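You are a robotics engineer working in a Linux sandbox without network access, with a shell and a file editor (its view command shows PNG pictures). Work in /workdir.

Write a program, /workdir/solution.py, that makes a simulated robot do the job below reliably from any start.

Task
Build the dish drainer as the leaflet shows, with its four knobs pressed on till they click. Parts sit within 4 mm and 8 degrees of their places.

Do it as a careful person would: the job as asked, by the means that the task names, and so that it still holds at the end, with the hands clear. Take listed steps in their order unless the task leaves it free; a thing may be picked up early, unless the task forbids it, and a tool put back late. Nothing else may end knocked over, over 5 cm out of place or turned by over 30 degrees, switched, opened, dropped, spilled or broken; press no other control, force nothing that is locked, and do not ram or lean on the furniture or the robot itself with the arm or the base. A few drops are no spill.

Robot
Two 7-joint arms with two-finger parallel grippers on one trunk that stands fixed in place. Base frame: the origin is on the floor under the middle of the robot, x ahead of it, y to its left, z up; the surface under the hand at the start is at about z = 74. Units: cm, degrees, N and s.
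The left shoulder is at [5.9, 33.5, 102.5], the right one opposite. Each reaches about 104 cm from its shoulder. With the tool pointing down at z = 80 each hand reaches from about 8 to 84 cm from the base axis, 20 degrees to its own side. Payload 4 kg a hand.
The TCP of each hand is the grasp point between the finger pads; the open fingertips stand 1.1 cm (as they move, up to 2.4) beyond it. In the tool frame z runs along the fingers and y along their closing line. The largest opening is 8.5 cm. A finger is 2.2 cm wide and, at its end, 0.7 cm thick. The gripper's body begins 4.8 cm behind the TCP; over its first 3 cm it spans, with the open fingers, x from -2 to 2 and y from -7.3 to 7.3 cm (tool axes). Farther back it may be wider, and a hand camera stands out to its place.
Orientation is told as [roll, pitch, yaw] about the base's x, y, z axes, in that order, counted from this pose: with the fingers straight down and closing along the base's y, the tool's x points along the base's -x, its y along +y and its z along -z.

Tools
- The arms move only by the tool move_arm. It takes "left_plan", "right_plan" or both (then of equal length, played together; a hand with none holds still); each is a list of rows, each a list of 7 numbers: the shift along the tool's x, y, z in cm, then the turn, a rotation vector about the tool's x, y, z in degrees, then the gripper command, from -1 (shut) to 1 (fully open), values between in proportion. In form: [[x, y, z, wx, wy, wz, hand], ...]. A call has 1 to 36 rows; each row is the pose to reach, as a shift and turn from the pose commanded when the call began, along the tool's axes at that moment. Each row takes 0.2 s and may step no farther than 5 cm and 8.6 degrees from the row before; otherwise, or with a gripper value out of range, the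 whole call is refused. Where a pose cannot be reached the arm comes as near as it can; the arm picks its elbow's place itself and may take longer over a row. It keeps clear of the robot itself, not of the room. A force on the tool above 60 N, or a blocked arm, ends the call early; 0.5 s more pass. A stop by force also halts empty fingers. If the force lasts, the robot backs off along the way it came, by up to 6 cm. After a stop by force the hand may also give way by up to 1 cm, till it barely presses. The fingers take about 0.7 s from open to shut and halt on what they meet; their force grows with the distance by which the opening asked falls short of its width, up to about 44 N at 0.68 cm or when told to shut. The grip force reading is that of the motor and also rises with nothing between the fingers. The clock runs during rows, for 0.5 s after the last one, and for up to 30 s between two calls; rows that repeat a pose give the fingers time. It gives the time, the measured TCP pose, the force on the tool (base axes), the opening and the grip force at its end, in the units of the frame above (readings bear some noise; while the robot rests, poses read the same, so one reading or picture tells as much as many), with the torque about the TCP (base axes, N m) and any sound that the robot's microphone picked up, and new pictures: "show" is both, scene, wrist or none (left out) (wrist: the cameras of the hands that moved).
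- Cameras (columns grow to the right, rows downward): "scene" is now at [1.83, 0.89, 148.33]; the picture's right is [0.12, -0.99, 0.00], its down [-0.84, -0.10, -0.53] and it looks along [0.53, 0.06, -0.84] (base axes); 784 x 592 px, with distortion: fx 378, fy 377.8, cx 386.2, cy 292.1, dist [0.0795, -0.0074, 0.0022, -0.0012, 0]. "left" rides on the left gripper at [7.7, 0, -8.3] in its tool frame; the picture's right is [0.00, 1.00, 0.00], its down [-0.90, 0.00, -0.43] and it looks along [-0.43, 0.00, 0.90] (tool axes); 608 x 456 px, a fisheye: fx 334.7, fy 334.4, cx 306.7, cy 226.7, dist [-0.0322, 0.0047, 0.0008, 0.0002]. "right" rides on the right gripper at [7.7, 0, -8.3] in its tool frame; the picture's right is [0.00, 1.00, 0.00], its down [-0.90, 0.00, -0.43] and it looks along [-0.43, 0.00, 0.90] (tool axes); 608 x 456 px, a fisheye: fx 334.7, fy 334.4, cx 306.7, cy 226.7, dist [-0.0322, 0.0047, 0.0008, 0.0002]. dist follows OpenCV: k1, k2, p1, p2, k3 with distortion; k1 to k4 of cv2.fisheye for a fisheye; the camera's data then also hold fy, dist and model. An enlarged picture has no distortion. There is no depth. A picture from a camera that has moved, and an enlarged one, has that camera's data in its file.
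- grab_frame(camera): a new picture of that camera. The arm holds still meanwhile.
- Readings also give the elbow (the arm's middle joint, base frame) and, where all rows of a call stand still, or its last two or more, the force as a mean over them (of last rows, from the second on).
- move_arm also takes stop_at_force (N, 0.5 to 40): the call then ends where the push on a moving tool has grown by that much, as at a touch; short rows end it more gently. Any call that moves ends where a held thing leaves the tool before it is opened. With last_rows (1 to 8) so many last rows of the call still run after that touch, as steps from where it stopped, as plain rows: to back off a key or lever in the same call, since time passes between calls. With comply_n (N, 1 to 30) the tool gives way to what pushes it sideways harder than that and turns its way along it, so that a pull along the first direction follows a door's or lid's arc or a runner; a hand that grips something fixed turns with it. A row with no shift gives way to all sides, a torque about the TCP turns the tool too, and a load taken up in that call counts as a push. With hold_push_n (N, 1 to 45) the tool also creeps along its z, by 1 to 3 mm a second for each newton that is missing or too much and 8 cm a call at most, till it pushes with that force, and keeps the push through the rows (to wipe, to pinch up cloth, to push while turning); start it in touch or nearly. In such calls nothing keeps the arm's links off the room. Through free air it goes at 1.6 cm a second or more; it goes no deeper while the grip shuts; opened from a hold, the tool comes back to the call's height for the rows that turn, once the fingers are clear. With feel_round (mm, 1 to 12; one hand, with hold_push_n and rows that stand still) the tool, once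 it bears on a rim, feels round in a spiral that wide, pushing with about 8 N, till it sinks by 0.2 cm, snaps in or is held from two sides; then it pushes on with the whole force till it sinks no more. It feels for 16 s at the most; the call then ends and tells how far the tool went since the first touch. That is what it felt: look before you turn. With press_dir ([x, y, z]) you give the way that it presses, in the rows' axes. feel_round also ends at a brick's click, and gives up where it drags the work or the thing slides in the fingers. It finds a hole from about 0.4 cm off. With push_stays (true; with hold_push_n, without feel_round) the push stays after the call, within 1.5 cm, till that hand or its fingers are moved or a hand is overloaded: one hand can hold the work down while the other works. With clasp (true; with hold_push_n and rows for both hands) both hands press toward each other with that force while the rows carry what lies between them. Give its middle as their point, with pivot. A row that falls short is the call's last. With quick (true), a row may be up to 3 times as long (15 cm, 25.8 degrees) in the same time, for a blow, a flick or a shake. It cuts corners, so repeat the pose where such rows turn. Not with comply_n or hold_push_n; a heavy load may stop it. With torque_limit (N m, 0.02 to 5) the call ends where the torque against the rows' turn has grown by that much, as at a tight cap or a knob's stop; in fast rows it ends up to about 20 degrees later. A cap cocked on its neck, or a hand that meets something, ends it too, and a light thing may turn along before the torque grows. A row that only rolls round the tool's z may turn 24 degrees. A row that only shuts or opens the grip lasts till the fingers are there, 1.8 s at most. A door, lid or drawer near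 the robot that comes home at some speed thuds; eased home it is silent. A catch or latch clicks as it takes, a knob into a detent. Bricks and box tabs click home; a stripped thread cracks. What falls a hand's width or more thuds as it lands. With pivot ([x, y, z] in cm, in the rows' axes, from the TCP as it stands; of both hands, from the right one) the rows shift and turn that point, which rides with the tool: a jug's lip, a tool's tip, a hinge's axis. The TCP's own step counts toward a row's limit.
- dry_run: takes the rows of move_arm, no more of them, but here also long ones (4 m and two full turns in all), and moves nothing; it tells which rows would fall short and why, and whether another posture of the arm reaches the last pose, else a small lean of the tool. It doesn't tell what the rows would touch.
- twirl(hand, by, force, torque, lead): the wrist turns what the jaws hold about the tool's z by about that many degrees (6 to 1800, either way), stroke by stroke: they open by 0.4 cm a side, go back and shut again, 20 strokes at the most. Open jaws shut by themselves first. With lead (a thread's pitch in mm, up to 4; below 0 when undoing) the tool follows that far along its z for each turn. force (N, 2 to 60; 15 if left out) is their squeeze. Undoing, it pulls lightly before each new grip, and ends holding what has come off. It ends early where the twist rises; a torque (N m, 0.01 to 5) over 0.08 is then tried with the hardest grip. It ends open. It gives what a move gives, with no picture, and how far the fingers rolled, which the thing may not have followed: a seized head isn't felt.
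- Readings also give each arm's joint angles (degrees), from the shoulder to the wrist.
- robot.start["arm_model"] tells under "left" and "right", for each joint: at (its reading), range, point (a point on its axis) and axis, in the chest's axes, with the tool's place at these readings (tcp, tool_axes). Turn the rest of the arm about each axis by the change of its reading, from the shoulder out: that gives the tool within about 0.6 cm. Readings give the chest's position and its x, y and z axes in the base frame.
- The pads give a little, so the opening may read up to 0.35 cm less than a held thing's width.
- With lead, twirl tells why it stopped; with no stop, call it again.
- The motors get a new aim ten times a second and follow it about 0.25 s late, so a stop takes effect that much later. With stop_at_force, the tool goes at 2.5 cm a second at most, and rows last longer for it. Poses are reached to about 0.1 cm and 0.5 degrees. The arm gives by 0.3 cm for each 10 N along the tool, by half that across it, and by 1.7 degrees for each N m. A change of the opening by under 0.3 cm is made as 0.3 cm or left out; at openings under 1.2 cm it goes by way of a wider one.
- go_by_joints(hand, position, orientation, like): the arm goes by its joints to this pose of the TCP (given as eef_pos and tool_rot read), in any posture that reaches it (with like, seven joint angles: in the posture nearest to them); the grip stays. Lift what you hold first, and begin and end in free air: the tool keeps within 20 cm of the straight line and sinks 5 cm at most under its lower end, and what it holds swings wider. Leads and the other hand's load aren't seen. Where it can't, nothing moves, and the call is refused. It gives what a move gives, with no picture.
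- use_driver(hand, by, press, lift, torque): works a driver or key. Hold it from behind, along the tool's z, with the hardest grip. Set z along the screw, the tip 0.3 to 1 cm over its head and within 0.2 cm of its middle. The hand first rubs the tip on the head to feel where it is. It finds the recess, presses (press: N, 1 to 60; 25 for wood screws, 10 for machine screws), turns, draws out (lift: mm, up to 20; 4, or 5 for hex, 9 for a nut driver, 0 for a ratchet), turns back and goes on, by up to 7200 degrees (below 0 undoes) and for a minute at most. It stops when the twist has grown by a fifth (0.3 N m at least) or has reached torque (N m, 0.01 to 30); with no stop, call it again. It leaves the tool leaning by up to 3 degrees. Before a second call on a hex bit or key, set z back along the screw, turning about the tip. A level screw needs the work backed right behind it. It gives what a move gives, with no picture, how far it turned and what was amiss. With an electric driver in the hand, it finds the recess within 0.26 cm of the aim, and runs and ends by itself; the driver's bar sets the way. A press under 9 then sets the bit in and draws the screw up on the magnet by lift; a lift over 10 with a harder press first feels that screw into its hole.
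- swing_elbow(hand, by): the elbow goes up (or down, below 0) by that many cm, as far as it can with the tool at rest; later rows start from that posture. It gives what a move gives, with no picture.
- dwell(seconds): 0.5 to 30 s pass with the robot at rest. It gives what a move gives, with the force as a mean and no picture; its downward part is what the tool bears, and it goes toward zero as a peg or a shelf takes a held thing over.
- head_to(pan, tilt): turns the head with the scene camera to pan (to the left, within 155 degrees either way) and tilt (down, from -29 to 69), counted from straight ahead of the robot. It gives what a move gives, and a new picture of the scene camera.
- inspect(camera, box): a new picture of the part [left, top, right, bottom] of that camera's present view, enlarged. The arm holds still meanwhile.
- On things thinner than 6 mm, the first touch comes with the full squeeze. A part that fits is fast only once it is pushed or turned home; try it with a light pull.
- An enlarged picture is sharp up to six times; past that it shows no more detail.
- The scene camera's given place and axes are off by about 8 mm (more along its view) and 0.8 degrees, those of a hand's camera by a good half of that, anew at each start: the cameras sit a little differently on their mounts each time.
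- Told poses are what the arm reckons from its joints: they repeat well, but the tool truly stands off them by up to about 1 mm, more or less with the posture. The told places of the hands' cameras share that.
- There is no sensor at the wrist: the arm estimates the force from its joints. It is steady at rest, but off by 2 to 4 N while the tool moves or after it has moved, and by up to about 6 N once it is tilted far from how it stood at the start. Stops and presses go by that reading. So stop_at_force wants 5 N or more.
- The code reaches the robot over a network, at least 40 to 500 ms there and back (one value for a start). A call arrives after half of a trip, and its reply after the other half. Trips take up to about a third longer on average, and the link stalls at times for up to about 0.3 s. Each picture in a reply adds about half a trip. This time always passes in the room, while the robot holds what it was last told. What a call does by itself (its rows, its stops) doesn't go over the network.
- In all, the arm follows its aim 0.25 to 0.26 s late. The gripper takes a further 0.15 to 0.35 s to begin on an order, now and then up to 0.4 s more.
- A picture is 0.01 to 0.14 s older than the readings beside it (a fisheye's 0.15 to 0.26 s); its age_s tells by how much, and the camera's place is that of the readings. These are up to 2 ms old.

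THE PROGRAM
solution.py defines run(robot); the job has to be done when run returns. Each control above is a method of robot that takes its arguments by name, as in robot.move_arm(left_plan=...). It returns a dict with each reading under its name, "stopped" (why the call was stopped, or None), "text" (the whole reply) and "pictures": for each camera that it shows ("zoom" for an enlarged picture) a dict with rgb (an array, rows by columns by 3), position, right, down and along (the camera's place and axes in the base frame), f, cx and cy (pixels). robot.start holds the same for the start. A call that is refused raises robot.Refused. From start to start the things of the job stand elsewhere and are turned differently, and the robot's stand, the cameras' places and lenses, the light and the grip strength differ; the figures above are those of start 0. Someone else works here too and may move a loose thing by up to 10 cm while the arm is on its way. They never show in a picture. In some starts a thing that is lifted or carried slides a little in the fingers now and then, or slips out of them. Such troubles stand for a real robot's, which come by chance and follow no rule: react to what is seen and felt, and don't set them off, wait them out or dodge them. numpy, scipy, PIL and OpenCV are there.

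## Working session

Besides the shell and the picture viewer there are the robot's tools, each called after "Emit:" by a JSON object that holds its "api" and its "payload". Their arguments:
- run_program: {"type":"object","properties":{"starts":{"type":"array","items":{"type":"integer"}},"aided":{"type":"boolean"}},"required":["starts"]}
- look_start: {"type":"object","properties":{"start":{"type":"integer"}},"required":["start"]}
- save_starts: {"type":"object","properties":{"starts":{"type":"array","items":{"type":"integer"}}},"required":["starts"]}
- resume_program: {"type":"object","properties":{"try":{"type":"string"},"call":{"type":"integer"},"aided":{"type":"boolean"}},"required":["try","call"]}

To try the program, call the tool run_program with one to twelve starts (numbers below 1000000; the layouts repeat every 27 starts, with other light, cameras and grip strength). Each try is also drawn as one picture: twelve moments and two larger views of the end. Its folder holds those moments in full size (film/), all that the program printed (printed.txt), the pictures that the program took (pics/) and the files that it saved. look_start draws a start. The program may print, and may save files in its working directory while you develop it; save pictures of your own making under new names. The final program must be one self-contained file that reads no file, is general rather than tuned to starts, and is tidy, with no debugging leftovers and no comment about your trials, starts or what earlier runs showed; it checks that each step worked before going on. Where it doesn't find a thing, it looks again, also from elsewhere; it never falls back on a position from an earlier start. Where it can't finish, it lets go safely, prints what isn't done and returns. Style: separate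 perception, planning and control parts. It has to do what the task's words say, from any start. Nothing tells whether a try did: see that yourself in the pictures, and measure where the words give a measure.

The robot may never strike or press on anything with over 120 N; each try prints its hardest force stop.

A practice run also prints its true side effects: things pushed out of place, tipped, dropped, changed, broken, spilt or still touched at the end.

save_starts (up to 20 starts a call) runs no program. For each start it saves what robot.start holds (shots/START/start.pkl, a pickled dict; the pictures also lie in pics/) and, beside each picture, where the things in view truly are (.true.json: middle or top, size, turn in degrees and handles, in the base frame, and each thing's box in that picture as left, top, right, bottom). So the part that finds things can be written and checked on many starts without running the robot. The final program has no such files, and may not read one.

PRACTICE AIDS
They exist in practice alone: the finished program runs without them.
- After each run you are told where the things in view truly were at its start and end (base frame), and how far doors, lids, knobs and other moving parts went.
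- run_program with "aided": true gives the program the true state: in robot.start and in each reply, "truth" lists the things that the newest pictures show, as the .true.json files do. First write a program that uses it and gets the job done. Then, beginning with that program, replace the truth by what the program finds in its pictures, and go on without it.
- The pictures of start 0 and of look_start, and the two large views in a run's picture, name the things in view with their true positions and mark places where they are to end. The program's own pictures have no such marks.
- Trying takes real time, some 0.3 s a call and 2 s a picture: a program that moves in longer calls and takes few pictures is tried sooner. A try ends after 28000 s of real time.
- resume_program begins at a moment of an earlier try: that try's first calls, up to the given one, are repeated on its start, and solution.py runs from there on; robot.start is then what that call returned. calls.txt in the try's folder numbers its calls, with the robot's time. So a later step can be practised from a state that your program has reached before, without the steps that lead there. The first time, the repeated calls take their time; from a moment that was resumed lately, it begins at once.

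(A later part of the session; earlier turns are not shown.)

```bash
cd /workdir; mkdir -p dev; cat > dev/list.py <<'E'
import json,pickle,sys
for s in range(30):
    th={}
    for c in ['scene','left','right']:
        for t in json.load(open(f'shots/{s}/pics/000_{c}.true.json'))['things']:
            th[(t['name'],tuple(t['centre']))]=t
    st=pickle.load(open(f'shots/{s}/start.pkl','rb'))
    print('START',s,st['left_eef_pos'],st['right_eef_pos'],st['head pan, tilt'], st['left_tool_rot'])
    for n in sorted(set(k[0] for k in th)):
        print('   ',n,' '.join(f"{tuple(t['centre'])}y{t['yaw']:.0f}t{t['tilt']}" for k,t in sorted(th.items()) if k[0]==n), set(tuple(t['size']) for k,t in th.items() if k[0]==n))
E
python3 dev/list.py
```

```text
START 0 [51.33, 17.75, 102.98] [49.55, -22.21, 101.93] [6.8, 57.7] [0.0, -0.1, 0.0]
    corner post (44.4, -13.5, 80.2)y-90t0 (51.4, -13.5, 80.2)y-90t0 (58.4, -13.5, 80.2)y-90t0 (65.4, -13.5, 80.2)y-90t0 {(1.6, 1.6, 10.0)}
    cutlery cup (62.3, 45.8, 79.4)y126t0 (70.9, 34.7, 76.8)y-82t90 {(5.6, 5.6, 8.5)}
    drip board (55.0, 9.8, 75.9)y-92t0 {(31.0, 22.0, 3.8)}
    plate hoop (45.9, 32.4, 79.3)y-91t0 (46.0, 36.9, 79.3)y-91t0 (46.0, 41.4, 79.3)y-91t0 (46.1, 45.9, 79.3)y-91t0 (46.1, 50.4, 79.3)y-91t0 {(1.0, 10.8, 8.1)}
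    post knob (37.5, -20.7, 75.1)y79t86 (57.6, -36.9, 75.1)y-11t86 {(2.2, 2.2, 1.8)}
    side rail (54.9, -31.8, 76.5)y0t0 (54.9, -26.0, 76.5)y0t0 {(30.6, 2.4, 1.0)}
START 1 [42.55, 17.39, 108.31] [47.91, -25.72, 105.93] [16.9, 64.5] [0.0, 0.0, 0.0]
    corner post (29.4, -13.5, 80.2)y-90t0 (36.4, -13.5, 80.2)y-90t0 (43.4, -13.5, 80.2)y-90t0 (50.4, -13.5, 80.2)y-90t0 {(1.6, 1.6, 10.0)}
    cutlery cup (44.4, 31.6, 79.4)y153t0 (49.8, 51.3, 79.4)y-129t0 {(5.6, 5.6, 8.5)}
    drip board (41.4, 9.0, 75.9)y-90t0 {(31.0, 22.0, 3.8)}
    plate hoop (30.9, 50.8, 79.3)y-87t0 (31.1, 46.3, 79.3)y-87t0 (31.3, 41.8, 79.3)y-87t0 (31.6, 37.3, 79.3)y-87t0 (31.8, 32.8, 79.3)y-87t0 {(1.0, 10.8, 8.1)}
    post knob (19.9, -4.2, 74.9)y24t0 (29.3, -8.3, 75.1)y-36t90 {(2.2, 2.2, 1.8)}
    side rail (39.9, -31.8, 76.5)y0t0 (39.9, -26.0, 76.5)y0t0 {(30.6, 2.4, 1.0)}
START 2 [42.19, 18.29, 107.17] [47.32, -26.77, 100.47] [11.7, 64.6] [0.0, 0.0, 0.0]
    corner post (34.4, -13.8, 80.2)y-91t0 (41.4, -13.8, 80.2)y-91t0 (48.4, -13.9, 80.2)y-91t0 (55.4, -14.0, 80.2)y-91t0 {(1.6, 1.6, 10.0)}
    cutlery cup (32.7, 57.5, 78.2)y124t0 (53.8, 29.2, 79.4)y36t0 {(5.6, 5.6, 8.5)}
    drip board (48.0, 7.6, 75.9)y-93t0 {(31.0, 22.0, 3.8)}
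    plate hoop (37.7, 48.2, 79.3)y-88t0 (37.9, 43.7, 79.3)y-88t0 (38.1, 39.2, 79.3)y-88t0 (38.3, 34.7, 79.3)y-88t0 (38.5, 30.2, 79.3)y-88t0 {(1.0, 10.8, 8.1)}
    post knob (28.0, 10.8, 74.9)y-25t0 (43.3, -40.7, 74.9)y172t0 {(2.2, 2.2, 1.8)}
    side rail (44.8, -32.2, 76.5)y-1t0 (44.8, -26.4, 76.5)y-1t0 {(30.6, 2.4, 1.0)}
START 3 [51.02, 18.6, 103.53] [45.76, -29.35, 106.73] [4.9, 68.7] [0.0, 0.0, 0.0]
    corner post (39.4, -18.5, 80.2)y-90t0 (46.4, -18.5, 80.2)y-90t0 (53.4, -18.5, 80.2)y-90t0 (60.4, -18.5, 80.2)y-90t0 {(1.6, 1.6, 10.0)}
    cutlery cup (53.8, 33.4, 79.4)y45t0 (56.2, 50.9, 78.2)y-60t0 {(5.6, 5.6, 8.5)}
    drip board (50.9, 4.2, 75.9)y-96t0 {(31.0, 22.0, 3.8)}
    plate hoop (42.9, 27.0, 79.3)y-92t0 (43.1, 31.5, 79.3)y-92t0 (43.2, 36.0, 79.3)y-92t0 (43.4, 40.5, 79.3)y-92t0 (43.5, 45.0, 79.3)y-92t0 {(1.0, 10.8, 8.1)}
    post knob (33.0, -11.9, 74.9)y44t0 (68.2, -24.4, 74.9)y-157t0 {(2.2, 2.2, 1.8)}
    side rail (49.9, -36.8, 76.5)y0t0 (49.9, -31.0, 76.5)y0t0 {(30.6, 2.4, 1.0)}
START 4 [45.15, 8.7, 105.35] [43.23, -32.92, 106.46] [1.2, 57.2] [0.0, 0.0, 0.0]
    corner post (39.4, -23.5, 80.2)y-90t0 (46.4, -23.5, 80.2)y-90t0 (53.4, -23.5, 80.2)y-90t0 (60.4, -23.5, 80.2)y-90t0 {(1.6, 1.6, 10.0)}
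    cutlery cup (40.0, 46.7, 78.2)y-19t0 (57.9, 37.9, 79.4)y-49t0 {(5.6, 5.6, 8.5)}
    drip board (49.8, -1.9, 75.9)y-94t0 {(31.0, 22.0, 3.8)}
    plate hoop (39.1, 22.0, 79.3)y-96t0 (39.6, 26.5, 79.3)y-96t0 (40.1, 31.0, 79.3)y-96t0 (40.6, 35.5, 79.3)y-96t0 (41.0, 39.9, 79.3)y-96t0 {(1.0, 10.8, 8.1)}
    post knob (32.6, -2.6, 74.9)y-168t0 (34.0, -25.2, 76.1)y36t0 {(2.2, 2.2, 1.8)}
    side rail (49.9, -41.8, 76.5)y0t0 (49.9, -36.0, 76.5)y0t0 {(30.6, 2.4, 1.0)}
START 5 [51.58, 17.15, 98.18] [47.03, -27.27, 106.31] [7.6, 57.0] [0.0, 0.0, 0.1]
    corner post (44.5, -18.2, 80.2)y-90t0 (51.5, -18.1, 80.2)y-90t0 (58.5, -18.1, 80.2)y-90t0 (65.5, -18.0, 80.2)y-90t0 {(1.6, 1.6, 10.0)}
    cutlery cup (45.5, 53.9, 78.2)y46t0 (62.2, 38.3, 79.4)y-46t0 {(5.6, 5.6, 8.5)}
    drip board (58.4, 4.3, 75.9)y-83t0 {(31.0, 22.0, 3.8)}
    plate hoop (46.9, 26.5, 79.3)y-90t0 (46.9, 31.0, 79.3)y-90t0 (46.9, 35.5, 79.3)y-90t0 (46.9, 40.0, 79.3)y-90t0 (46.9, 44.5, 79.3)y-90t0 {(1.0, 10.8, 8.1)}
    post knob (35.1, -26.4, 74.9)y136t0 (37.1, 2.2, 74.9)y83t0 {(2.2, 2.2, 1.8)}
    side rail (55.1, -36.4, 76.5)y0t0 (55.1, -30.6, 76.5)y0t0 {(30.6, 2.4, 1.0)}
START 6 [43.35, 15.48, 106.59] [51.49, -17.4, 103.03] [5.7, 52.4] [0.0, 0.0, 0.0]
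    corner post (49.0, -13.4, 80.2)y-90t0 (56.0, -13.4, 80.2)y-90t0 (63.0, -13.3, 80.2)y-90t0 (70.0, -13.3, 80.2)y-90t0 {(1.6, 1.6, 10.0)}
    cutlery cup (66.3, 30.2, 79.4)y74t0 (70.3, 52.4, 79.4)y100t0 {(5.6, 5.6, 8.5)}
    drip board (61.3, 8.5, 75.9)y-88t0 {(31.0, 22.0, 3.8)}
    plate hoop (51.9, 49.4, 79.3)y-86t0 (52.2, 44.9, 79.3)y-86t0 (52.5, 40.4, 79.3)y-86t0 (52.8, 35.9, 79.3)y-86t0 (53.1, 31.5, 79.3)y-86t0 {(1.0, 10.8, 8.1)}
    post knob (44.5, -1.6, 74.9)y-39t0 (46.0, 6.8, 74.9)y-115t0 {(2.2, 2.2, 1.8)}
    side rail (59.6, -25.9, 76.5)y0t0 (59.7, -31.7, 76.5)y0t0 {(30.6, 2.4, 1.0)}
START 7 [48.41, 24.68, 99.0] [43.3, -15.4, 105.69] [5.0, 63.5] [0.0, 0.0, 0.0]
    corner post (39.4, -13.5, 80.2)y-90t0 (46.4, -13.5, 80.2)y-90t0 (53.4, -13.5, 80.2)y-90t0 (60.4, -13.5, 80.2)y-90t0 {(1.6, 1.6, 10.0)}
    cutlery cup (53.6, 33.9, 79.4)y-63t0 (60.4, 53.3, 79.4)y180t0 {(5.6, 5.6, 8.5)}
    drip board (50.9, 9.6, 75.9)y-93t0 {(31.0, 22.0, 3.8)}
    plate hoop (42.1, 32.9, 79.3)y-91t0 (42.2, 37.4, 79.3)y-91t0 (42.3, 41.9, 79.3)y-91t0 (42.4, 46.4, 79.3)y-91t0 (42.6, 50.9, 79.3)y-91t0 {(1.0, 10.8, 8.1)}
    post knob (35.6, 10.2, 74.9)y-92t0 (43.5, -37.2, 74.9)y-88t0 {(2.2, 2.2, 1.8)}
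    side rail (49.9, -31.8, 76.5)y0t0 (49.9, -26.0, 76.5)y0t0 {(30.6, 2.4, 1.0)}
START 8 [51.69, 16.73, 101.49] [47.36, -26.67, 106.02] [12.9, 64.8] [0.0, 0.0, 0.0]
    corner post (34.4, -18.5, 80.2)y-90t0 (41.4, -18.5, 80.2)y-90t0 (48.4, -18.5, 80.2)y-90t0 (55.4, -18.5, 80.2)y-90t0 {(1.6, 1.6, 10.0)}
    cutlery cup (36.1, 52.7, 78.2)y100t0 (50.6, 34.6, 79.4)y-7t0 {(5.6, 5.6, 8.5)}
    drip board (44.6, 4.0, 75.9)y-91t0 {(31.0, 22.0, 3.8)}
    plate hoop (35.0, 26.3, 79.3)y-92t0 (35.1, 30.8, 79.3)y-92t0 (35.2, 35.3, 79.3)y-92t0 (35.4, 39.7, 79.3)y-92t0 (35.5, 44.2, 79.3)y-92t0 {(1.0, 10.8, 8.1)}
    post knob (24.0, -23.2, 74.9)y-77t180 (25.0, -18.9, 74.9)y-28t0 {(2.2, 2.2, 1.8)}
    side rail (44.9, -36.8, 76.5)y0t0 (44.9, -31.0, 76.5)y0t0 {(30.6, 2.4, 1.0)}
START 9 [45.38, 7.38, 106.64] [45.23, -30.24, 107.77] [-2.6, 54.2] [0.0, 0.0, 0.1]
    corner post (44.4, -23.5, 80.2)y-90t0 (51.4, -23.5, 80.2)y-90t0 (58.4, -23.5, 80.2)y-90t0 (65.4, -23.5, 80.2)y-90t0 {(1.6, 1.6, 10.0)}
    cutlery cup (62.7, 19.7, 79.4)y-19t0 (65.4, 38.9, 79.4)y79t0 {(5.6, 5.6, 8.5)}
    drip board (54.5, -1.5, 75.9)y-90t0 {(31.0, 22.0, 3.8)}
    plate hoop (46.1, 38.2, 79.3)y-87t0 (46.3, 33.7, 79.3)y-87t0 (46.5, 29.2, 79.3)y-87t0 (46.7, 24.7, 79.3)y-87t0 (47.0, 20.2, 79.3)y-87t0 {(1.0, 10.8, 8.1)}
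    post knob (40.3, -6.8, 74.9)y60t0 (47.7, -22.2, 76.1)y-9t0 {(2.2, 2.2, 1.8)}
    side rail (54.9, -41.8, 76.5)y0t0 (54.9, -36.0, 76.5)y0t0 {(30.6, 2.4, 1.0)}
START 10 [37.59, -1.08, 101.68] [49.39, -51.97, 98.87] [-1.8, 62.6] [0.0, 0.0, 0.1]
    corner post (29.4, -28.5, 80.2)y-90t0 (36.4, -28.5, 80.2)y-90t0 (43.4, -28.5, 80.2)y-90t0 (50.4, -28.5, 80.2)y-90t0 {(1.6, 1.6, 10.0)}
    cutlery cup (36.0, 42.4, 78.2)y-139t0 (50.8, 46.0, 76.7)y180t90 {(5.6, 5.6, 8.5)}
    drip board (41.5, -5.6, 75.9)y-83t0 {(31.0, 22.0, 3.8)}
    plate hoop (31.9, 16.5, 79.3)y-90t0 (31.9, 21.0, 79.3)y-90t0 (31.9, 25.5, 79.3)y-90t0 (31.9, 30.0, 79.3)y-90t0 (31.9, 34.5, 79.3)y-90t0 {(1.0, 10.8, 8.1)}
    post knob (22.5, -15.8, 74.9)y-146t0 (25.2, -9.0, 74.9)y-57t0 {(2.2, 2.2, 1.8)}
    side rail (39.9, -46.8, 76.5)y0t0 (39.9, -41.0, 76.5)y0t0 {(30.6, 2.4, 1.0)}
START 11 [51.23, 18.15, 104.24] [49.32, -22.87, 100.18] [12.7, 58.0] [0.0, 0.0, 0.0]
    corner post (39.4, -13.5, 80.2)y-90t0 (46.4, -13.5, 80.2)y-90t0 (53.4, -13.5, 80.2)y-90t0 (60.4, -13.5, 80.2)y-90t0 {(1.6, 1.6, 10.0)}
    cutlery cup (32.3, 34.7, 78.8)y-159t14 (45.0, 58.0, 78.2)y1t0 {(5.6, 5.6, 8.5)}
    drip board (52.2, 10.4, 75.9)y-91t0 {(31.0, 22.0, 3.8)}
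    plate hoop (43.5, 32.0, 79.3)y-91t0 (43.5, 36.5, 79.3)y-91t0 (43.5, 41.0, 79.3)y-91t0 (43.6, 45.5, 79.3)y-91t0 (43.6, 50.0, 79.3)y-91t0 {(1.0, 10.8, 8.1)}
    post knob (34.6, -5.4, 74.9)y-11t0 (36.1, -20.5, 76.1)y142t0 {(2.2, 2.2, 1.8)}
    side rail (49.9, -31.8, 76.5)y0t0 (49.9, -26.0, 76.5)y0t0 {(30.6, 2.4, 1.0)}
START 12 [43.59, 14.56, 107.27] [48.76, -24.06, 99.13] [12.1, 57.9] [0.0, 0.0, 0.0]
    corner post (39.4, -13.5, 80.2)y-90t0 (46.4, -13.5, 80.2)y-90t0 (53.4, -13.5, 80.2)y-90t0 (60.4, -13.5, 80.2)y-90t0 {(1.6, 1.6, 10.0)}
    cutlery cup (37.7, 56.5, 78.2)y-175t0 (55.0, 32.4, 79.4)y77t0 {(5.6, 5.6, 8.5)}
    drip board (53.3, 8.5, 75.9)y-84t0 {(31.0, 22.0, 3.8)}
    plate hoop (42.6, 31.2, 79.3)y-90t0 (42.6, 35.7, 79.3)y-90t0 (42.6, 40.2, 79.3)y-90t0 (42.6, 44.7, 79.3)y-90t0 (42.6, 49.2, 79.3)y-90t0 {(1.0, 10.8, 8.1)}
    post knob (36.9, 13.1, 74.9)y167t0 (46.1, -38.7, 74.9)y-61t0 {(2.2, 2.2, 1.8)}
    side rail (49.9, -31.8, 76.5)y0t0 (49.9, -26.0, 76.5)y0t0 {(30.6, 2.4, 1.0)}
START 13 [45.71, 5.09, 101.54] [43.52, -32.65, 106.11] [4.5, 60.2] [0.1, 0.0, 0.1]
    corner post (29.4, -23.5, 80.2)y-90t0 (36.4, -23.5, 80.2)y-90t0 (43.4, -23.5, 80.2)y-90t0 (50.4, -23.5, 80.2)y-90t0 {(1.6, 1.6, 10.0)}
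    cutlery cup (36.7, 48.2, 78.2)y46t0 (47.1, 27.5, 79.4)y131t0 {(5.6, 5.6, 8.5)}
    drip board (41.1, -2.0, 75.9)y-86t0 {(31.0, 22.0, 3.8)}
    plate hoop (31.5, 20.0, 79.3)y-91t0 (31.6, 24.5, 79.3)y-91t0 (31.7, 29.0, 79.3)y-91t0 (31.8, 33.5, 79.3)y-91t0 (31.9, 38.0, 79.3)y-91t0 {(1.0, 10.8, 8.1)}
    post knob (20.7, -19.6, 74.9)y-178t0 (26.2, -15.2, 74.9)y-36t180 {(2.2, 2.2, 1.8)}
    side rail (39.9, -41.8, 76.5)y0t0 (39.9, -36.0, 76.5)y0t0 {(30.6, 2.4, 1.0)}
START 14 [51.11, 18.45, 100.61] [43.16, -15.82, 108.51] [17.1, 57.3] [0.0, 0.0, 0.0]
    corner post (39.4, -13.5, 80.2)y-90t0 (46.4, -13.5, 80.2)y-90t0 (53.4, -13.5, 80.2)y-90t0 (60.4, -13.5, 80.2)y-90t0 {(1.6, 1.6, 10.0)}
    cutlery cup (32.7, 57.7, 78.2)y52t0 (57.0, 45.8, 79.4)y-107t0 {(5.6, 5.6, 8.5)}
    drip board (52.9, 10.2, 75.9)y-87t0 {(31.0, 22.0, 3.8)}
    plate hoop (39.4, 51.3, 79.3)y-89t0 (39.5, 46.8, 79.3)y-89t0 (39.6, 42.3, 79.3)y-89t0 (39.8, 37.8, 79.3)y-89t0 (39.9, 33.3, 79.3)y-89t0 {(1.0, 10.8, 8.1)}
    post knob (30.3, 4.1, 74.9)y129t0 (55.0, -37.4, 74.9)y-170t0 {(2.2, 2.2, 1.8)}
    side rail (49.9, -31.8, 76.5)y0t0 (49.9, -26.0, 76.5)y0t0 {(30.6, 2.4, 1.0)}
START 15 [44.76, 10.55, 108.51] [48.62, -24.3, 99.72] [10.1, 68.8] [0.0, 0.0, 0.1]
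    corner post (29.0, -18.4, 80.2)y-89t0 (36.0, -18.3, 80.2)y-89t0 (43.0, -18.2, 80.2)y-89t0 (50.0, -18.1, 80.2)y-89t0 {(1.6, 1.6, 10.0)}
    cutlery cup (37.7, 52.8, 78.2)y166t0 (43.0, 32.7, 79.4)y50t0 {(5.6, 5.6, 8.5)}
    drip board (42.4, 5.0, 75.9)y-90t0 {(31.0, 22.0, 3.8)}
    plate hoop (31.9, 26.5, 79.3)y-90t0 (31.9, 31.0, 79.3)y-90t0 (31.9, 35.5, 79.3)y-90t0 (31.9, 40.0, 79.3)y-90t0 (31.9, 44.5, 79.3)y-90t0 {(1.0, 10.8, 8.1)}
    post knob (38.9, -11.9, 74.9)y-123t180 (57.5, -26.3, 75.1)y-75t86 {(2.2, 2.2, 1.8)}
    side rail (39.7, -30.8, 76.5)y1t0 (39.8, -36.6, 76.5)y1t0 {(30.6, 2.4, 1.0)}
START 16 [37.56, 1.99, 99.24] [41.68, -34.94, 107.46] [-1.8, 57.7] [0.0, 0.0, 0.0]
    corner post (39.4, -28.5, 80.2)y-90t0 (46.4, -28.5, 80.2)y-90t0 (53.4, -28.5, 80.2)y-90t0 (60.4, -28.5, 80.2)y-90t0 {(1.6, 1.6, 10.0)}
    cutlery cup (41.2, 43.1, 78.8)y-132t14 (55.2, 43.1, 78.8)y124t14 {(5.6, 5.6, 8.5)}
    drip board (51.3, -5.6, 75.9)y-92t0 {(31.0, 22.0, 3.8)}
    plate hoop (41.1, 18.3, 79.3)y-90t0 (41.2, 22.8, 79.3)y-90t0 (41.2, 27.3, 79.3)y-90t0 (41.2, 31.8, 79.3)y-90t0 (41.3, 36.3, 79.3)y-90t0 {(1.0, 10.8, 8.1)}
    post knob (31.8, -14.4, 74.9)y169t0 (44.1, -54.2, 74.9)y70t0 {(2.2, 2.2, 1.8)}
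    side rail (49.9, -46.8, 76.5)y0t0 (49.9, -41.0, 76.5)y0t0 {(30.6, 2.4, 1.0)}
START 17 [44.97, 9.48, 106.51] [45.11, -30.26, 105.0] [10.1, 51.9] [0.0, 0.0, 0.0]
    corner post (49.4, -18.5, 80.2)y-90t0 (56.4, -18.5, 80.2)y-90t0 (63.4, -18.5, 80.2)y-90t0 (70.4, -18.5, 80.2)y-90t0 {(1.6, 1.6, 10.0)}
    cutlery cup (47.6, 53.3, 78.2)y-110t0 (68.1, 30.9, 79.4)y-75t0 {(5.6, 5.6, 8.5)}
    drip board (60.1, 3.5, 75.9)y-88t0 {(31.0, 22.0, 3.8)}
    plate hoop (49.9, 43.5, 79.3)y-88t0 (50.1, 39.0, 79.3)y-88t0 (50.2, 34.5, 79.3)y-88t0 (50.3, 30.0, 79.3)y-88t0 (50.5, 25.5, 79.3)y-88t0 {(1.0, 10.8, 8.1)}
    post knob (44.5, -5.2, 74.9)y-125t0 (60.5, -42.4, 75.1)y1t86 {(2.2, 2.2, 1.8)}
    side rail (59.9, -36.8, 76.5)y0t0 (59.9, -31.0, 76.5)y0t0 {(30.6, 2.4, 1.0)}
START 18 [37.39, 4.03, 101.87] [49.08, -38.84, 108.8] [2.6, 60.7] [0.0, 0.0, 0.0]
    corner post (34.4, -23.6, 80.2)y-88t0 (41.4, -23.3, 80.2)y-88t0 (48.4, -23.0, 80.2)y-88t0 (55.4, -22.7, 80.2)y-88t0 {(1.6, 1.6, 10.0)}
    cutlery cup (28.5, 5.5, 78.2)y-129t0 (52.6, 41.0, 79.4)y22t0 {(5.6, 5.6, 8.5)}
    drip board (47.8, -1.5, 75.9)y-92t0 {(31.0, 22.0, 3.8)}
    plate hoop (35.3, 40.2, 79.3)y-85t0 (35.8, 35.7, 79.3)y-85t0 (36.2, 31.2, 79.3)y-85t0 (36.6, 26.7, 79.3)y-85t0 (37.0, 22.3, 79.3)y-85t0 {(1.0, 10.8, 8.1)}
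    post knob (26.9, -19.3, 75.1)y-128t90 (28.1, -11.2, 74.9)y42t0 {(2.2, 2.2, 1.8)}
    side rail (45.4, -35.6, 76.5)y2t0 (45.7, -41.4, 76.5)y2t0 {(30.6, 2.4, 1.0)}
START 19 [52.39, 14.51, 98.29] [52.78, -31.0, 99.75] [9.3, 56.6] [-0.1, 0.0, 0.1]
    corner post (34.2, -18.8, 80.2)y-90t0 (41.2, -18.9, 80.2)y-90t0 (48.2, -18.9, 80.2)y-90t0 (55.2, -19.0, 80.2)y-90t0 {(1.6, 1.6, 10.0)}
    cutlery cup (37.4, 53.5, 78.2)y34t0 (55.8, 46.1, 79.4)y-14t0 {(5.6, 5.6, 8.5)}
    drip board (45.8, 4.1, 75.9)y-97t0 {(31.0, 22.0, 3.8)}
    plate hoop (38.8, 26.4, 79.3)y-91t0 (38.9, 30.9, 79.3)y-91t0 (39.0, 35.4, 79.3)y-91t0 (39.1, 39.9, 79.3)y-91t0 (39.1, 44.4, 79.3)y-91t0 {(1.0, 10.8, 8.1)}
    post knob (28.2, -4.5, 74.9)y160t0 (41.0, -25.5, 76.1)y-19t0 {(2.2, 2.2, 1.8)}
    side rail (44.6, -37.2, 76.5)y0t0 (44.6, -31.4, 76.5)y0t0 {(30.6, 2.4, 1.0)}
START 20 [44.0, 13.3, 104.25] [47.25, -26.78, 108.68] [6.3, 56.1] [0.0, 0.0, 0.1]
    corner post (39.4, -13.5, 80.2)y-90t0 (46.4, -13.5, 80.2)y-90t0 (53.4, -13.5, 80.2)y-90t0 (60.4, -13.5, 80.2)y-90t0 {(1.6, 1.6, 10.0)}
    cutlery cup (34.8, 24.1, 78.2)y-4t0 (55.1, 30.7, 79.4)y106t0 {(5.6, 5.6, 8.5)}
    drip board (52.5, 7.2, 75.9)y-91t0 {(31.0, 22.0, 3.8)}
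    plate hoop (39.6, 50.2, 79.3)y-87t0 (39.8, 45.7, 79.3)y-87t0 (40.0, 41.2, 79.3)y-87t0 (40.2, 36.7, 79.3)y-87t0 (40.5, 32.2, 79.3)y-87t0 {(1.0, 10.8, 8.1)}
    post knob (30.9, -1.6, 74.9)y-157t0 (40.7, -18.2, 76.1)y-109t0 {(2.2, 2.2, 1.8)}
    side rail (49.9, -31.8, 76.5)y0t0 (49.9, -26.0, 76.5)y0t0 {(30.6, 2.4, 1.0)}
START 21 [43.04, 16.16, 107.46] [49.33, -22.99, 106.81] [6.6, 53.4] [0.0, 0.0, 0.1]
    corner post (44.4, -18.5, 80.2)y-90t0 (51.4, -18.5, 80.2)y-90t0 (58.4, -18.5, 80.2)y-90t0 (65.4, -18.5, 80.2)y-90t0 {(1.6, 1.6, 10.0)}
    cutlery cup (37.7, 17.2, 78.2)y98t0 (64.8, 50.1, 78.8)y-8t16 {(5.6, 5.6, 8.5)}
    drip board (55.7, 4.6, 75.9)y-87t0 {(31.0, 22.0, 3.8)}
    plate hoop (46.3, 27.0, 79.3)y-94t0 (46.6, 31.5, 79.3)y-94t0 (46.9, 36.0, 79.3)y-94t0 (47.2, 40.5, 79.3)y-94t0 (47.4, 44.9, 79.3)y-94t0 {(1.0, 10.8, 8.1)}
    post knob (62.0, -16.9, 76.1)y-88t0 (67.7, -13.6, 75.1)y169t86 {(2.2, 2.2, 1.8)}
    side rail (54.9, -36.8, 76.5)y0t0 (54.9, -31.0, 76.5)y0t0 {(30.6, 2.4, 1.0)}
START 22 [45.06, 9.18, 108.75] [50.33, -37.42, 100.33] [-0.2, 58.3] [0.0, 0.0, 0.0]
    corner post (39.4, -23.5, 80.2)y-90t0 (46.4, -23.5, 80.2)y-90t0 (53.4, -23.5, 80.2)y-90t0 (60.4, -23.5, 80.2)y-90t0 {(1.6, 1.6, 10.0)}
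    cutlery cup (55.8, 20.2, 79.4)y64t0 (56.7, 40.6, 79.4)y40t0 {(5.6, 5.6, 8.5)}
    drip board (51.2, -2.3, 75.9)y-89t0 {(31.0, 22.0, 3.8)}
    plate hoop (42.7, 22.2, 79.3)y-91t0 (42.8, 26.7, 79.3)y-91t0 (42.9, 31.2, 79.3)y-91t0 (43.0, 35.7, 79.3)y-91t0 (43.1, 40.2, 79.3)y-91t0 {(1.0, 10.8, 8.1)}
    post knob (33.5, -11.1, 74.9)y-156t0 (36.8, -5.2, 74.9)y-94t0 {(2.2, 2.2, 1.8)}
    side rail (49.9, -41.8, 76.5)y0t0 (49.9, -36.0, 76.5)y0t0 {(30.6, 2.4, 1.0)}
START 23 [37.31, 4.86, 103.39] [47.11, -33.16, 107.39] [5.0, 55.9] [0.0, 0.0, 0.1]
    corner post (39.6, -24.0, 80.2)y-88t0 (46.6, -23.8, 80.2)y-88t0 (53.6, -23.6, 80.2)y-88t0 (60.6, -23.4, 80.2)y-88t0 {(1.6, 1.6, 10.0)}
    cutlery cup (42.7, 45.3, 78.2)y-99t0 (60.6, 27.9, 79.4)y-54t0 {(5.6, 5.6, 8.5)}
    drip board (51.2, -1.6, 75.9)y-88t0 {(31.0, 22.0, 3.8)}
    plate hoop (42.2, 38.1, 79.3)y-84t0 (42.7, 33.6, 79.3)y-84t0 (43.1, 29.1, 79.3)y-84t0 (43.5, 24.6, 79.3)y-84t0 (44.0, 20.2, 79.3)y-84t0 {(1.0, 10.8, 8.1)}
    post knob (36.5, -10.5, 74.9)y120t0 (62.1, -27.9, 76.1)y-64t0 {(2.2, 2.2, 1.8)}
    side rail (50.4, -36.2, 76.5)y2t0 (50.6, -42.0, 76.5)y2t0 {(30.6, 2.4, 1.0)}
START 24 [50.5, 20.07, 100.45] [51.15, -18.44, 103.53] [9.1, 54.8] [0.0, 0.0, 0.0]
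    corner post (44.4, -13.5, 80.2)y-90t0 (51.4, -13.5, 80.2)y-90t0 (58.4, -13.5, 80.2)y-90t0 (65.4, -13.5, 80.2)y-90t0 {(1.6, 1.6, 10.0)}
    cutlery cup (58.2, 51.8, 79.4)y85t0 (59.5, 31.9, 79.4)y-156t0 {(5.6, 5.6, 8.5)}
    drip board (54.8, 8.6, 75.9)y-87t0 {(31.0, 22.0, 3.8)}
    plate hoop (47.2, 33.7, 79.3)y-93t0 (47.4, 38.2, 79.3)y-93t0 (47.6, 42.7, 79.3)y-93t0 (47.9, 47.2, 79.3)y-93t0 (48.1, 51.7, 79.3)y-93t0 {(1.0, 10.8, 8.1)}
    post knob (39.1, -17.4, 76.1)y-70t0 (74.3, -16.0, 74.9)y-111t0 {(2.2, 2.2, 1.8)}
    side rail (54.9, -31.8, 76.5)y0t0 (54.9, -26.0, 76.5)y0t0 {(30.6, 2.4, 1.0)}
START 25 [49.79, 21.77, 103.1] [52.58, -24.62, 101.72] [18.1, 61.4] [0.0, 0.0, 0.1]
    corner post (29.6, -13.5, 80.2)y-91t0 (36.6, -13.5, 80.2)y-91t0 (43.6, -13.6, 80.2)y-91t0 (50.6, -13.7, 80.2)y-91t0 {(1.6, 1.6, 10.0)}
    cutlery cup (32.3, 57.4, 78.8)y-50t14 (49.0, 58.0, 78.8)y37t15 {(5.6, 5.6, 8.5)}
    drip board (41.7, 8.8, 75.9)y-98t0 {(31.0, 22.0, 3.8)}
    plate hoop (31.7, 50.6, 79.3)y-87t0 (31.9, 46.1, 79.3)y-87t0 (32.1, 41.6, 79.3)y-87t0 (32.3, 37.1, 79.3)y-87t0 (32.5, 32.6, 79.3)y-87t0 {(1.0, 10.8, 8.1)}
    post knob (21.6, -9.5, 75.1)y-134t90 (32.5, -20.1, 76.1)y-105t0 {(2.2, 2.2, 1.8)}
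    side rail (39.9, -31.9, 76.5)y-1t0 (39.9, -26.1, 76.5)y-1t0 {(30.6, 2.4, 1.0)}
START 26 [57.35, 5.58, 105.41] [50.48, -41.43, 100.17] [-1.4, 62.1] [0.0, 0.0, 0.0]
    corner post (29.4, -23.5, 80.2)y-90t0 (36.4, -23.5, 80.2)y-90t0 (43.4, -23.5, 80.2)y-90t0 (50.4, -23.5, 80.2)y-90t0 {(1.6, 1.6, 10.0)}
    cutlery cup (46.3, 38.2, 79.4)y38t0 (53.5, 22.2, 79.4)y-96t0 {(5.6, 5.6, 8.5)}
    drip board (39.2, -1.2, 75.9)y-88t0 {(31.0, 22.0, 3.8)}
    plate hoop (33.6, 19.7, 79.3)y-90t0 (33.6, 24.2, 79.3)y-90t0 (33.6, 28.7, 79.3)y-90t0 (33.6, 33.2, 79.3)y-90t0 (33.7, 37.7, 79.3)y-90t0 {(1.0, 10.8, 8.1)}
    post knob (20.1, -33.5, 74.9)y108t0 (55.6, -24.4, 76.1)y43t0 {(2.2, 2.2, 1.8)}
    side rail (39.9, -41.8, 76.5)y0t0 (39.9, -36.0, 76.5)y0t0 {(30.6, 2.4, 1.0)}
START 27 [48.47, 24.53, 106.68] [43.08, -16.01, 108.2] [8.1, 53.6] [0.0, 0.0, 0.0]
    corner post (44.4, -13.5, 80.2)y-90t0 (51.4, -13.5, 80.2)y-90t0 (58.4, -13.5, 80.2)y-90t0 (65.4, -13.5, 80.2)y-90t0 {(1.6, 1.6, 10.0)}
    cutlery cup (62.3, 45.8, 79.4)y126t0 (70.9, 34.7, 76.8)y-82t90 {(5.6, 5.6, 8.5)}
    drip board (55.0, 9.8, 75.9)y-92t0 {(31.0, 22.0, 3.8)}
    plate hoop (45.9, 32.4, 79.3)y-91t0 (46.0, 36.9, 79.3)y-91t0 (46.0, 41.4, 79.3)y-91t0 (46.1, 45.9, 79.3)y-91t0 (46.1, 50.4, 79.3)y-91t0 {(1.0, 10.8, 8.1)}
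    post knob (37.5, -20.7, 75.1)y79t86 (57.6, -36.9, 75.1)y-11t86 {(2.2, 2.2, 1.8)}
    side rail (54.9, -31.8, 76.5)y0t0 (54.9, -26.0, 76.5)y0t0 {(30.6, 2.4, 1.0)}
START 28 [49.92, 21.4, 101.16] [48.07, -25.41, 105.82] [10.7, 60.4] [0.0, 0.0, 0.0]
    corner post (29.4, -13.5, 80.2)y-90t0 (36.4, -13.5, 80.2)y-90t0 (43.4, -13.5, 80.2)y-90t0 (50.4, -13.5, 80.2)y-90t0 {(1.6, 1.6, 10.0)}
    cutlery cup (44.4, 31.6, 79.4)y153t0 (49.8, 51.3, 79.4)y-129t0 {(5.6, 5.6, 8.5)}
    drip board (41.4, 9.0, 75.9)y-90t0 {(31.0, 22.0, 3.8)}
    plate hoop (30.9, 50.8, 79.3)y-87t0 (31.1, 46.3, 79.3)y-87t0 (31.3, 41.8, 79.3)y-87t0 (31.6, 37.3, 79.3)y-87t0 (31.8, 32.8, 79.3)y-87t0 {(1.0, 10.8, 8.1)}
    post knob (19.9, -4.2, 74.9)y24t0 (29.3, -8.3, 75.1)y-36t90 {(2.2, 2.2, 1.8)}
    side rail (39.9, -31.8, 76.5)y0t0 (39.9, -26.0, 76.5)y0t0 {(30.6, 2.4, 1.0)}
START 29 [50.54, 20.06, 98.37] [47.89, -25.75, 104.93] [11.8, 59.0] [0.0, -0.2, 0.3]
    corner post (34.4, -13.8, 80.2)y-91t0 (41.4, -13.8, 80.2)y-91t0 (48.4, -13.9, 80.2)y-91t0 (55.4, -14.0, 80.2)y-91t0 {(1.6, 1.6, 10.0)}
    cutlery cup (32.7, 57.5, 78.2)y124t0 (53.8, 29.2, 79.4)y36t0 {(5.6, 5.6, 8.5)}
    drip board (48.0, 7.6, 75.9)y-93t0 {(31.0, 22.0, 3.8)}
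    plate hoop (37.7, 48.2, 79.3)y-88t0 (37.9, 43.7, 79.3)y-88t0 (38.1, 39.2, 79.3)y-88t0 (38.3, 34.7, 79.3)y-88t0 (38.5, 30.2, 79.3)y-88t0 {(1.0, 10.8, 8.1)}
    post knob (28.0, 10.8, 74.9)y-25t0 (43.3, -40.7, 74.9)y172t0 {(2.2, 2.2, 1.8)}
    side rail (44.8, -32.2, 76.5)y-1t0 (44.8, -26.4, 76.5)y-1t0 {(30.6, 2.4, 1.0)}
```

```bash
cd /workdir; cat > dev/mont.py <<'E'
import pickle,cv2,numpy as np
for g in range(5):
    ims=[]
    for s in range(g*6,g*6+6):
        st=pickle.load(open(f'shots/{s}/start.pkl','rb'))
        im=st['pictures']['scene']['rgb'][60:420,60:700,::-1].copy()
        cv2.putText(im,str(s),(5,25),0,0.8,(0,255,255),2)
        ims.append(im)
    cv2.imwrite(f'dev/m{g}.png',np.vstack([np.hstack(ims[i*2:i*2+2]) for i in range(3)]))
E
python3 dev/mont.py
cat > solution.py <<'E'
import numpy as np
def run(robot):
    s=robot.start
    # lift the arms out of the way
    r=robot.move_arm(left_plan=[[0,1.0*i,-0.7*i,0,0,0,1] for i in range(1,21)], right_plan=[[0,-1.0*i,-0.7*i,0,0,0,1] for i in range(1,21)],show='scene')
    r=robot.inspect(camera='scene',box=[300,65,500,215])
    for x in (305,390):
        for y in (70,140):
            r=robot.inspect(camera='scene',box=[x,y,x+100,y+75])
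    print(r['pictures']['zoom'].keys(), {k:v for k,v in r['pictures']['zoom'].items() if k!='rgb'}, r['pictures']['zoom']['rgb'].shape)
    print(r['text'])
    r=robot.inspect(camera='scene',box=[290,210,460,335])
    r=robot.inspect(camera='scene',box=[160,180,330,325])
    r=robot.inspect(camera='scene',box=[440,205,620,365])
E
```

```text
(no output)
```

Emit:
{"api": "run_program", "payload": {"starts": [0], "aided": true}}

```text
start 0: the program ran to its end; ended at 9 s after 9 calls; force stops 0; side effects: none; picture: runs/004_start0/film.png
truly, at the start (base frame, cm): drip board middle [55.0, 9.8, 75.9], turned -92.0 degrees; plate hoop middle [46.1, 50.4, 79.3], turned -91.0 degrees; plate hoop middle [46.1, 45.9, 79.3], turned -91.0 degrees; plate hoop middle [46.0, 41.4, 79.3], turned -91.0 degrees; plate hoop middle [46.0, 36.9, 79.3], turned -91.0 degrees; plate hoop middle [45.9, 32.4, 79.3], turned -91.0 degrees; cutlery cup middle [62.3, 45.8, 79.4], turned 126.0 degrees; cutlery cup middle [70.9, 34.7, 76.8], turned -82.0 degrees; corner post middle [44.4, -13.5, 80.2], turned -90.0 degrees; corner post middle [51.4, -13.5, 80.2], turned -90.0 degrees; corner post middle [58.4, -13.5, 80.2], turned -90.0 degrees; corner post middle [65.4, -13.5, 80.2], turned -90.0 degrees; side rail middle [54.9, -26.0, 76.5], turned 0.0 degrees; side rail middle [54.9, -31.8, 76.5], turned 0.0 degrees; post knob middle [57.6, -36.9, 75.1], turned -11.0 degrees; post knob middle [37.5, -20.7, 75.1], turned 79.0 degrees
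truly, at the end (base frame, cm): drip board middle [55.0, 9.8, 75.9], turned -92.0 degrees; plate hoop middle [46.1, 50.4, 79.3], turned -91.0 degrees; plate hoop middle [46.1, 45.9, 79.3], turned -91.0 degrees; plate hoop middle [46.0, 41.4, 79.3], turned -91.0 degrees; plate hoop middle [46.0, 36.9, 79.3], turned -91.0 degrees; plate hoop middle [45.9, 32.4, 79.3], turned -91.0 degrees; cutlery cup middle [62.3, 45.8, 79.4], turned 126.0 degrees; cutlery cup middle [70.9, 34.7, 76.8], turned -82.0 degrees; corner post middle [44.4, -13.5, 80.2], turned -90.0 degrees; corner post middle [51.4, -13.5, 80.2], turned -90.0 degrees; corner post middle [58.4, -13.5, 80.2], turned -90.0 degrees; corner post middle [65.4, -13.5, 80.2], turned -90.0 degrees; side rail middle [54.9, -26.0, 76.5], turned 0.0 degrees; side rail middle [54.9, -31.8, 76.5], turned 0.0 degrees; post knob middle [57.6, -36.9, 75.1], turned -11.0 degrees; post knob middle [37.5, -20.7, 75.1], turned 79.0 degrees
dict_keys(['position', 'right', 'down', 'along', 'f', 'cx', 'cy', 'age_s', 'rgb']) {'position': array([  1.84,   0.89, 148.33]), 'right': array([ 0.1192, -0.9929,  0.    ]), 'down': array([-0.8389, -0.1007, -0.5348]), 'along': array([ 0.531 ,  0.0638, -0.845 ]), 'f': 2985.9, 'cx': -30.3, 'cy': 1193.7, 'age_s': 0.051} (591, 784, 3)
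7.90 times; it has an f, cx and cy of its own
```

```bash
cd /workdir; ls -R runs/004_start0; cat runs/004_start0/calls.txt
```

```text
runs/004_start0:
calls.txt
film
film.png
pics
printed.txt
solution.py

runs/004_start0/film:
00_0s.png
01_0s.png
02_0s.png
03_5s.png
04_5s.png
05_5s.png
06_5s.png
07_5s.png
08_5s.png
09_9s.png
10_9s.png
11_9s.png

runs/004_start0/pics:
000_left.json
000_left.png
000_right.json
000_right.png
000_scene.json
000_scene.png
001_scene.json
001_scene.png
002_zoom.json
002_zoom.png
003_zoom.json
003_zoom.png
004_zoom.json
004_zoom.png
005_zoom.json
005_zoom.png
006_zoom.json
006_zoom.png
007_zoom.json
007_zoom.png
008_zoom.json
008_zoom.png
009_zoom.json
009_zoom.png
1 4.7 s move_arm
2 5.2 s inspect
3 5.8 s inspect
4 6.2 s inspect
5 6.7 s inspect
6 7.2 s inspect
7 7.7 s inspect
8 8.1 s inspect
9 8.6 s inspect
```

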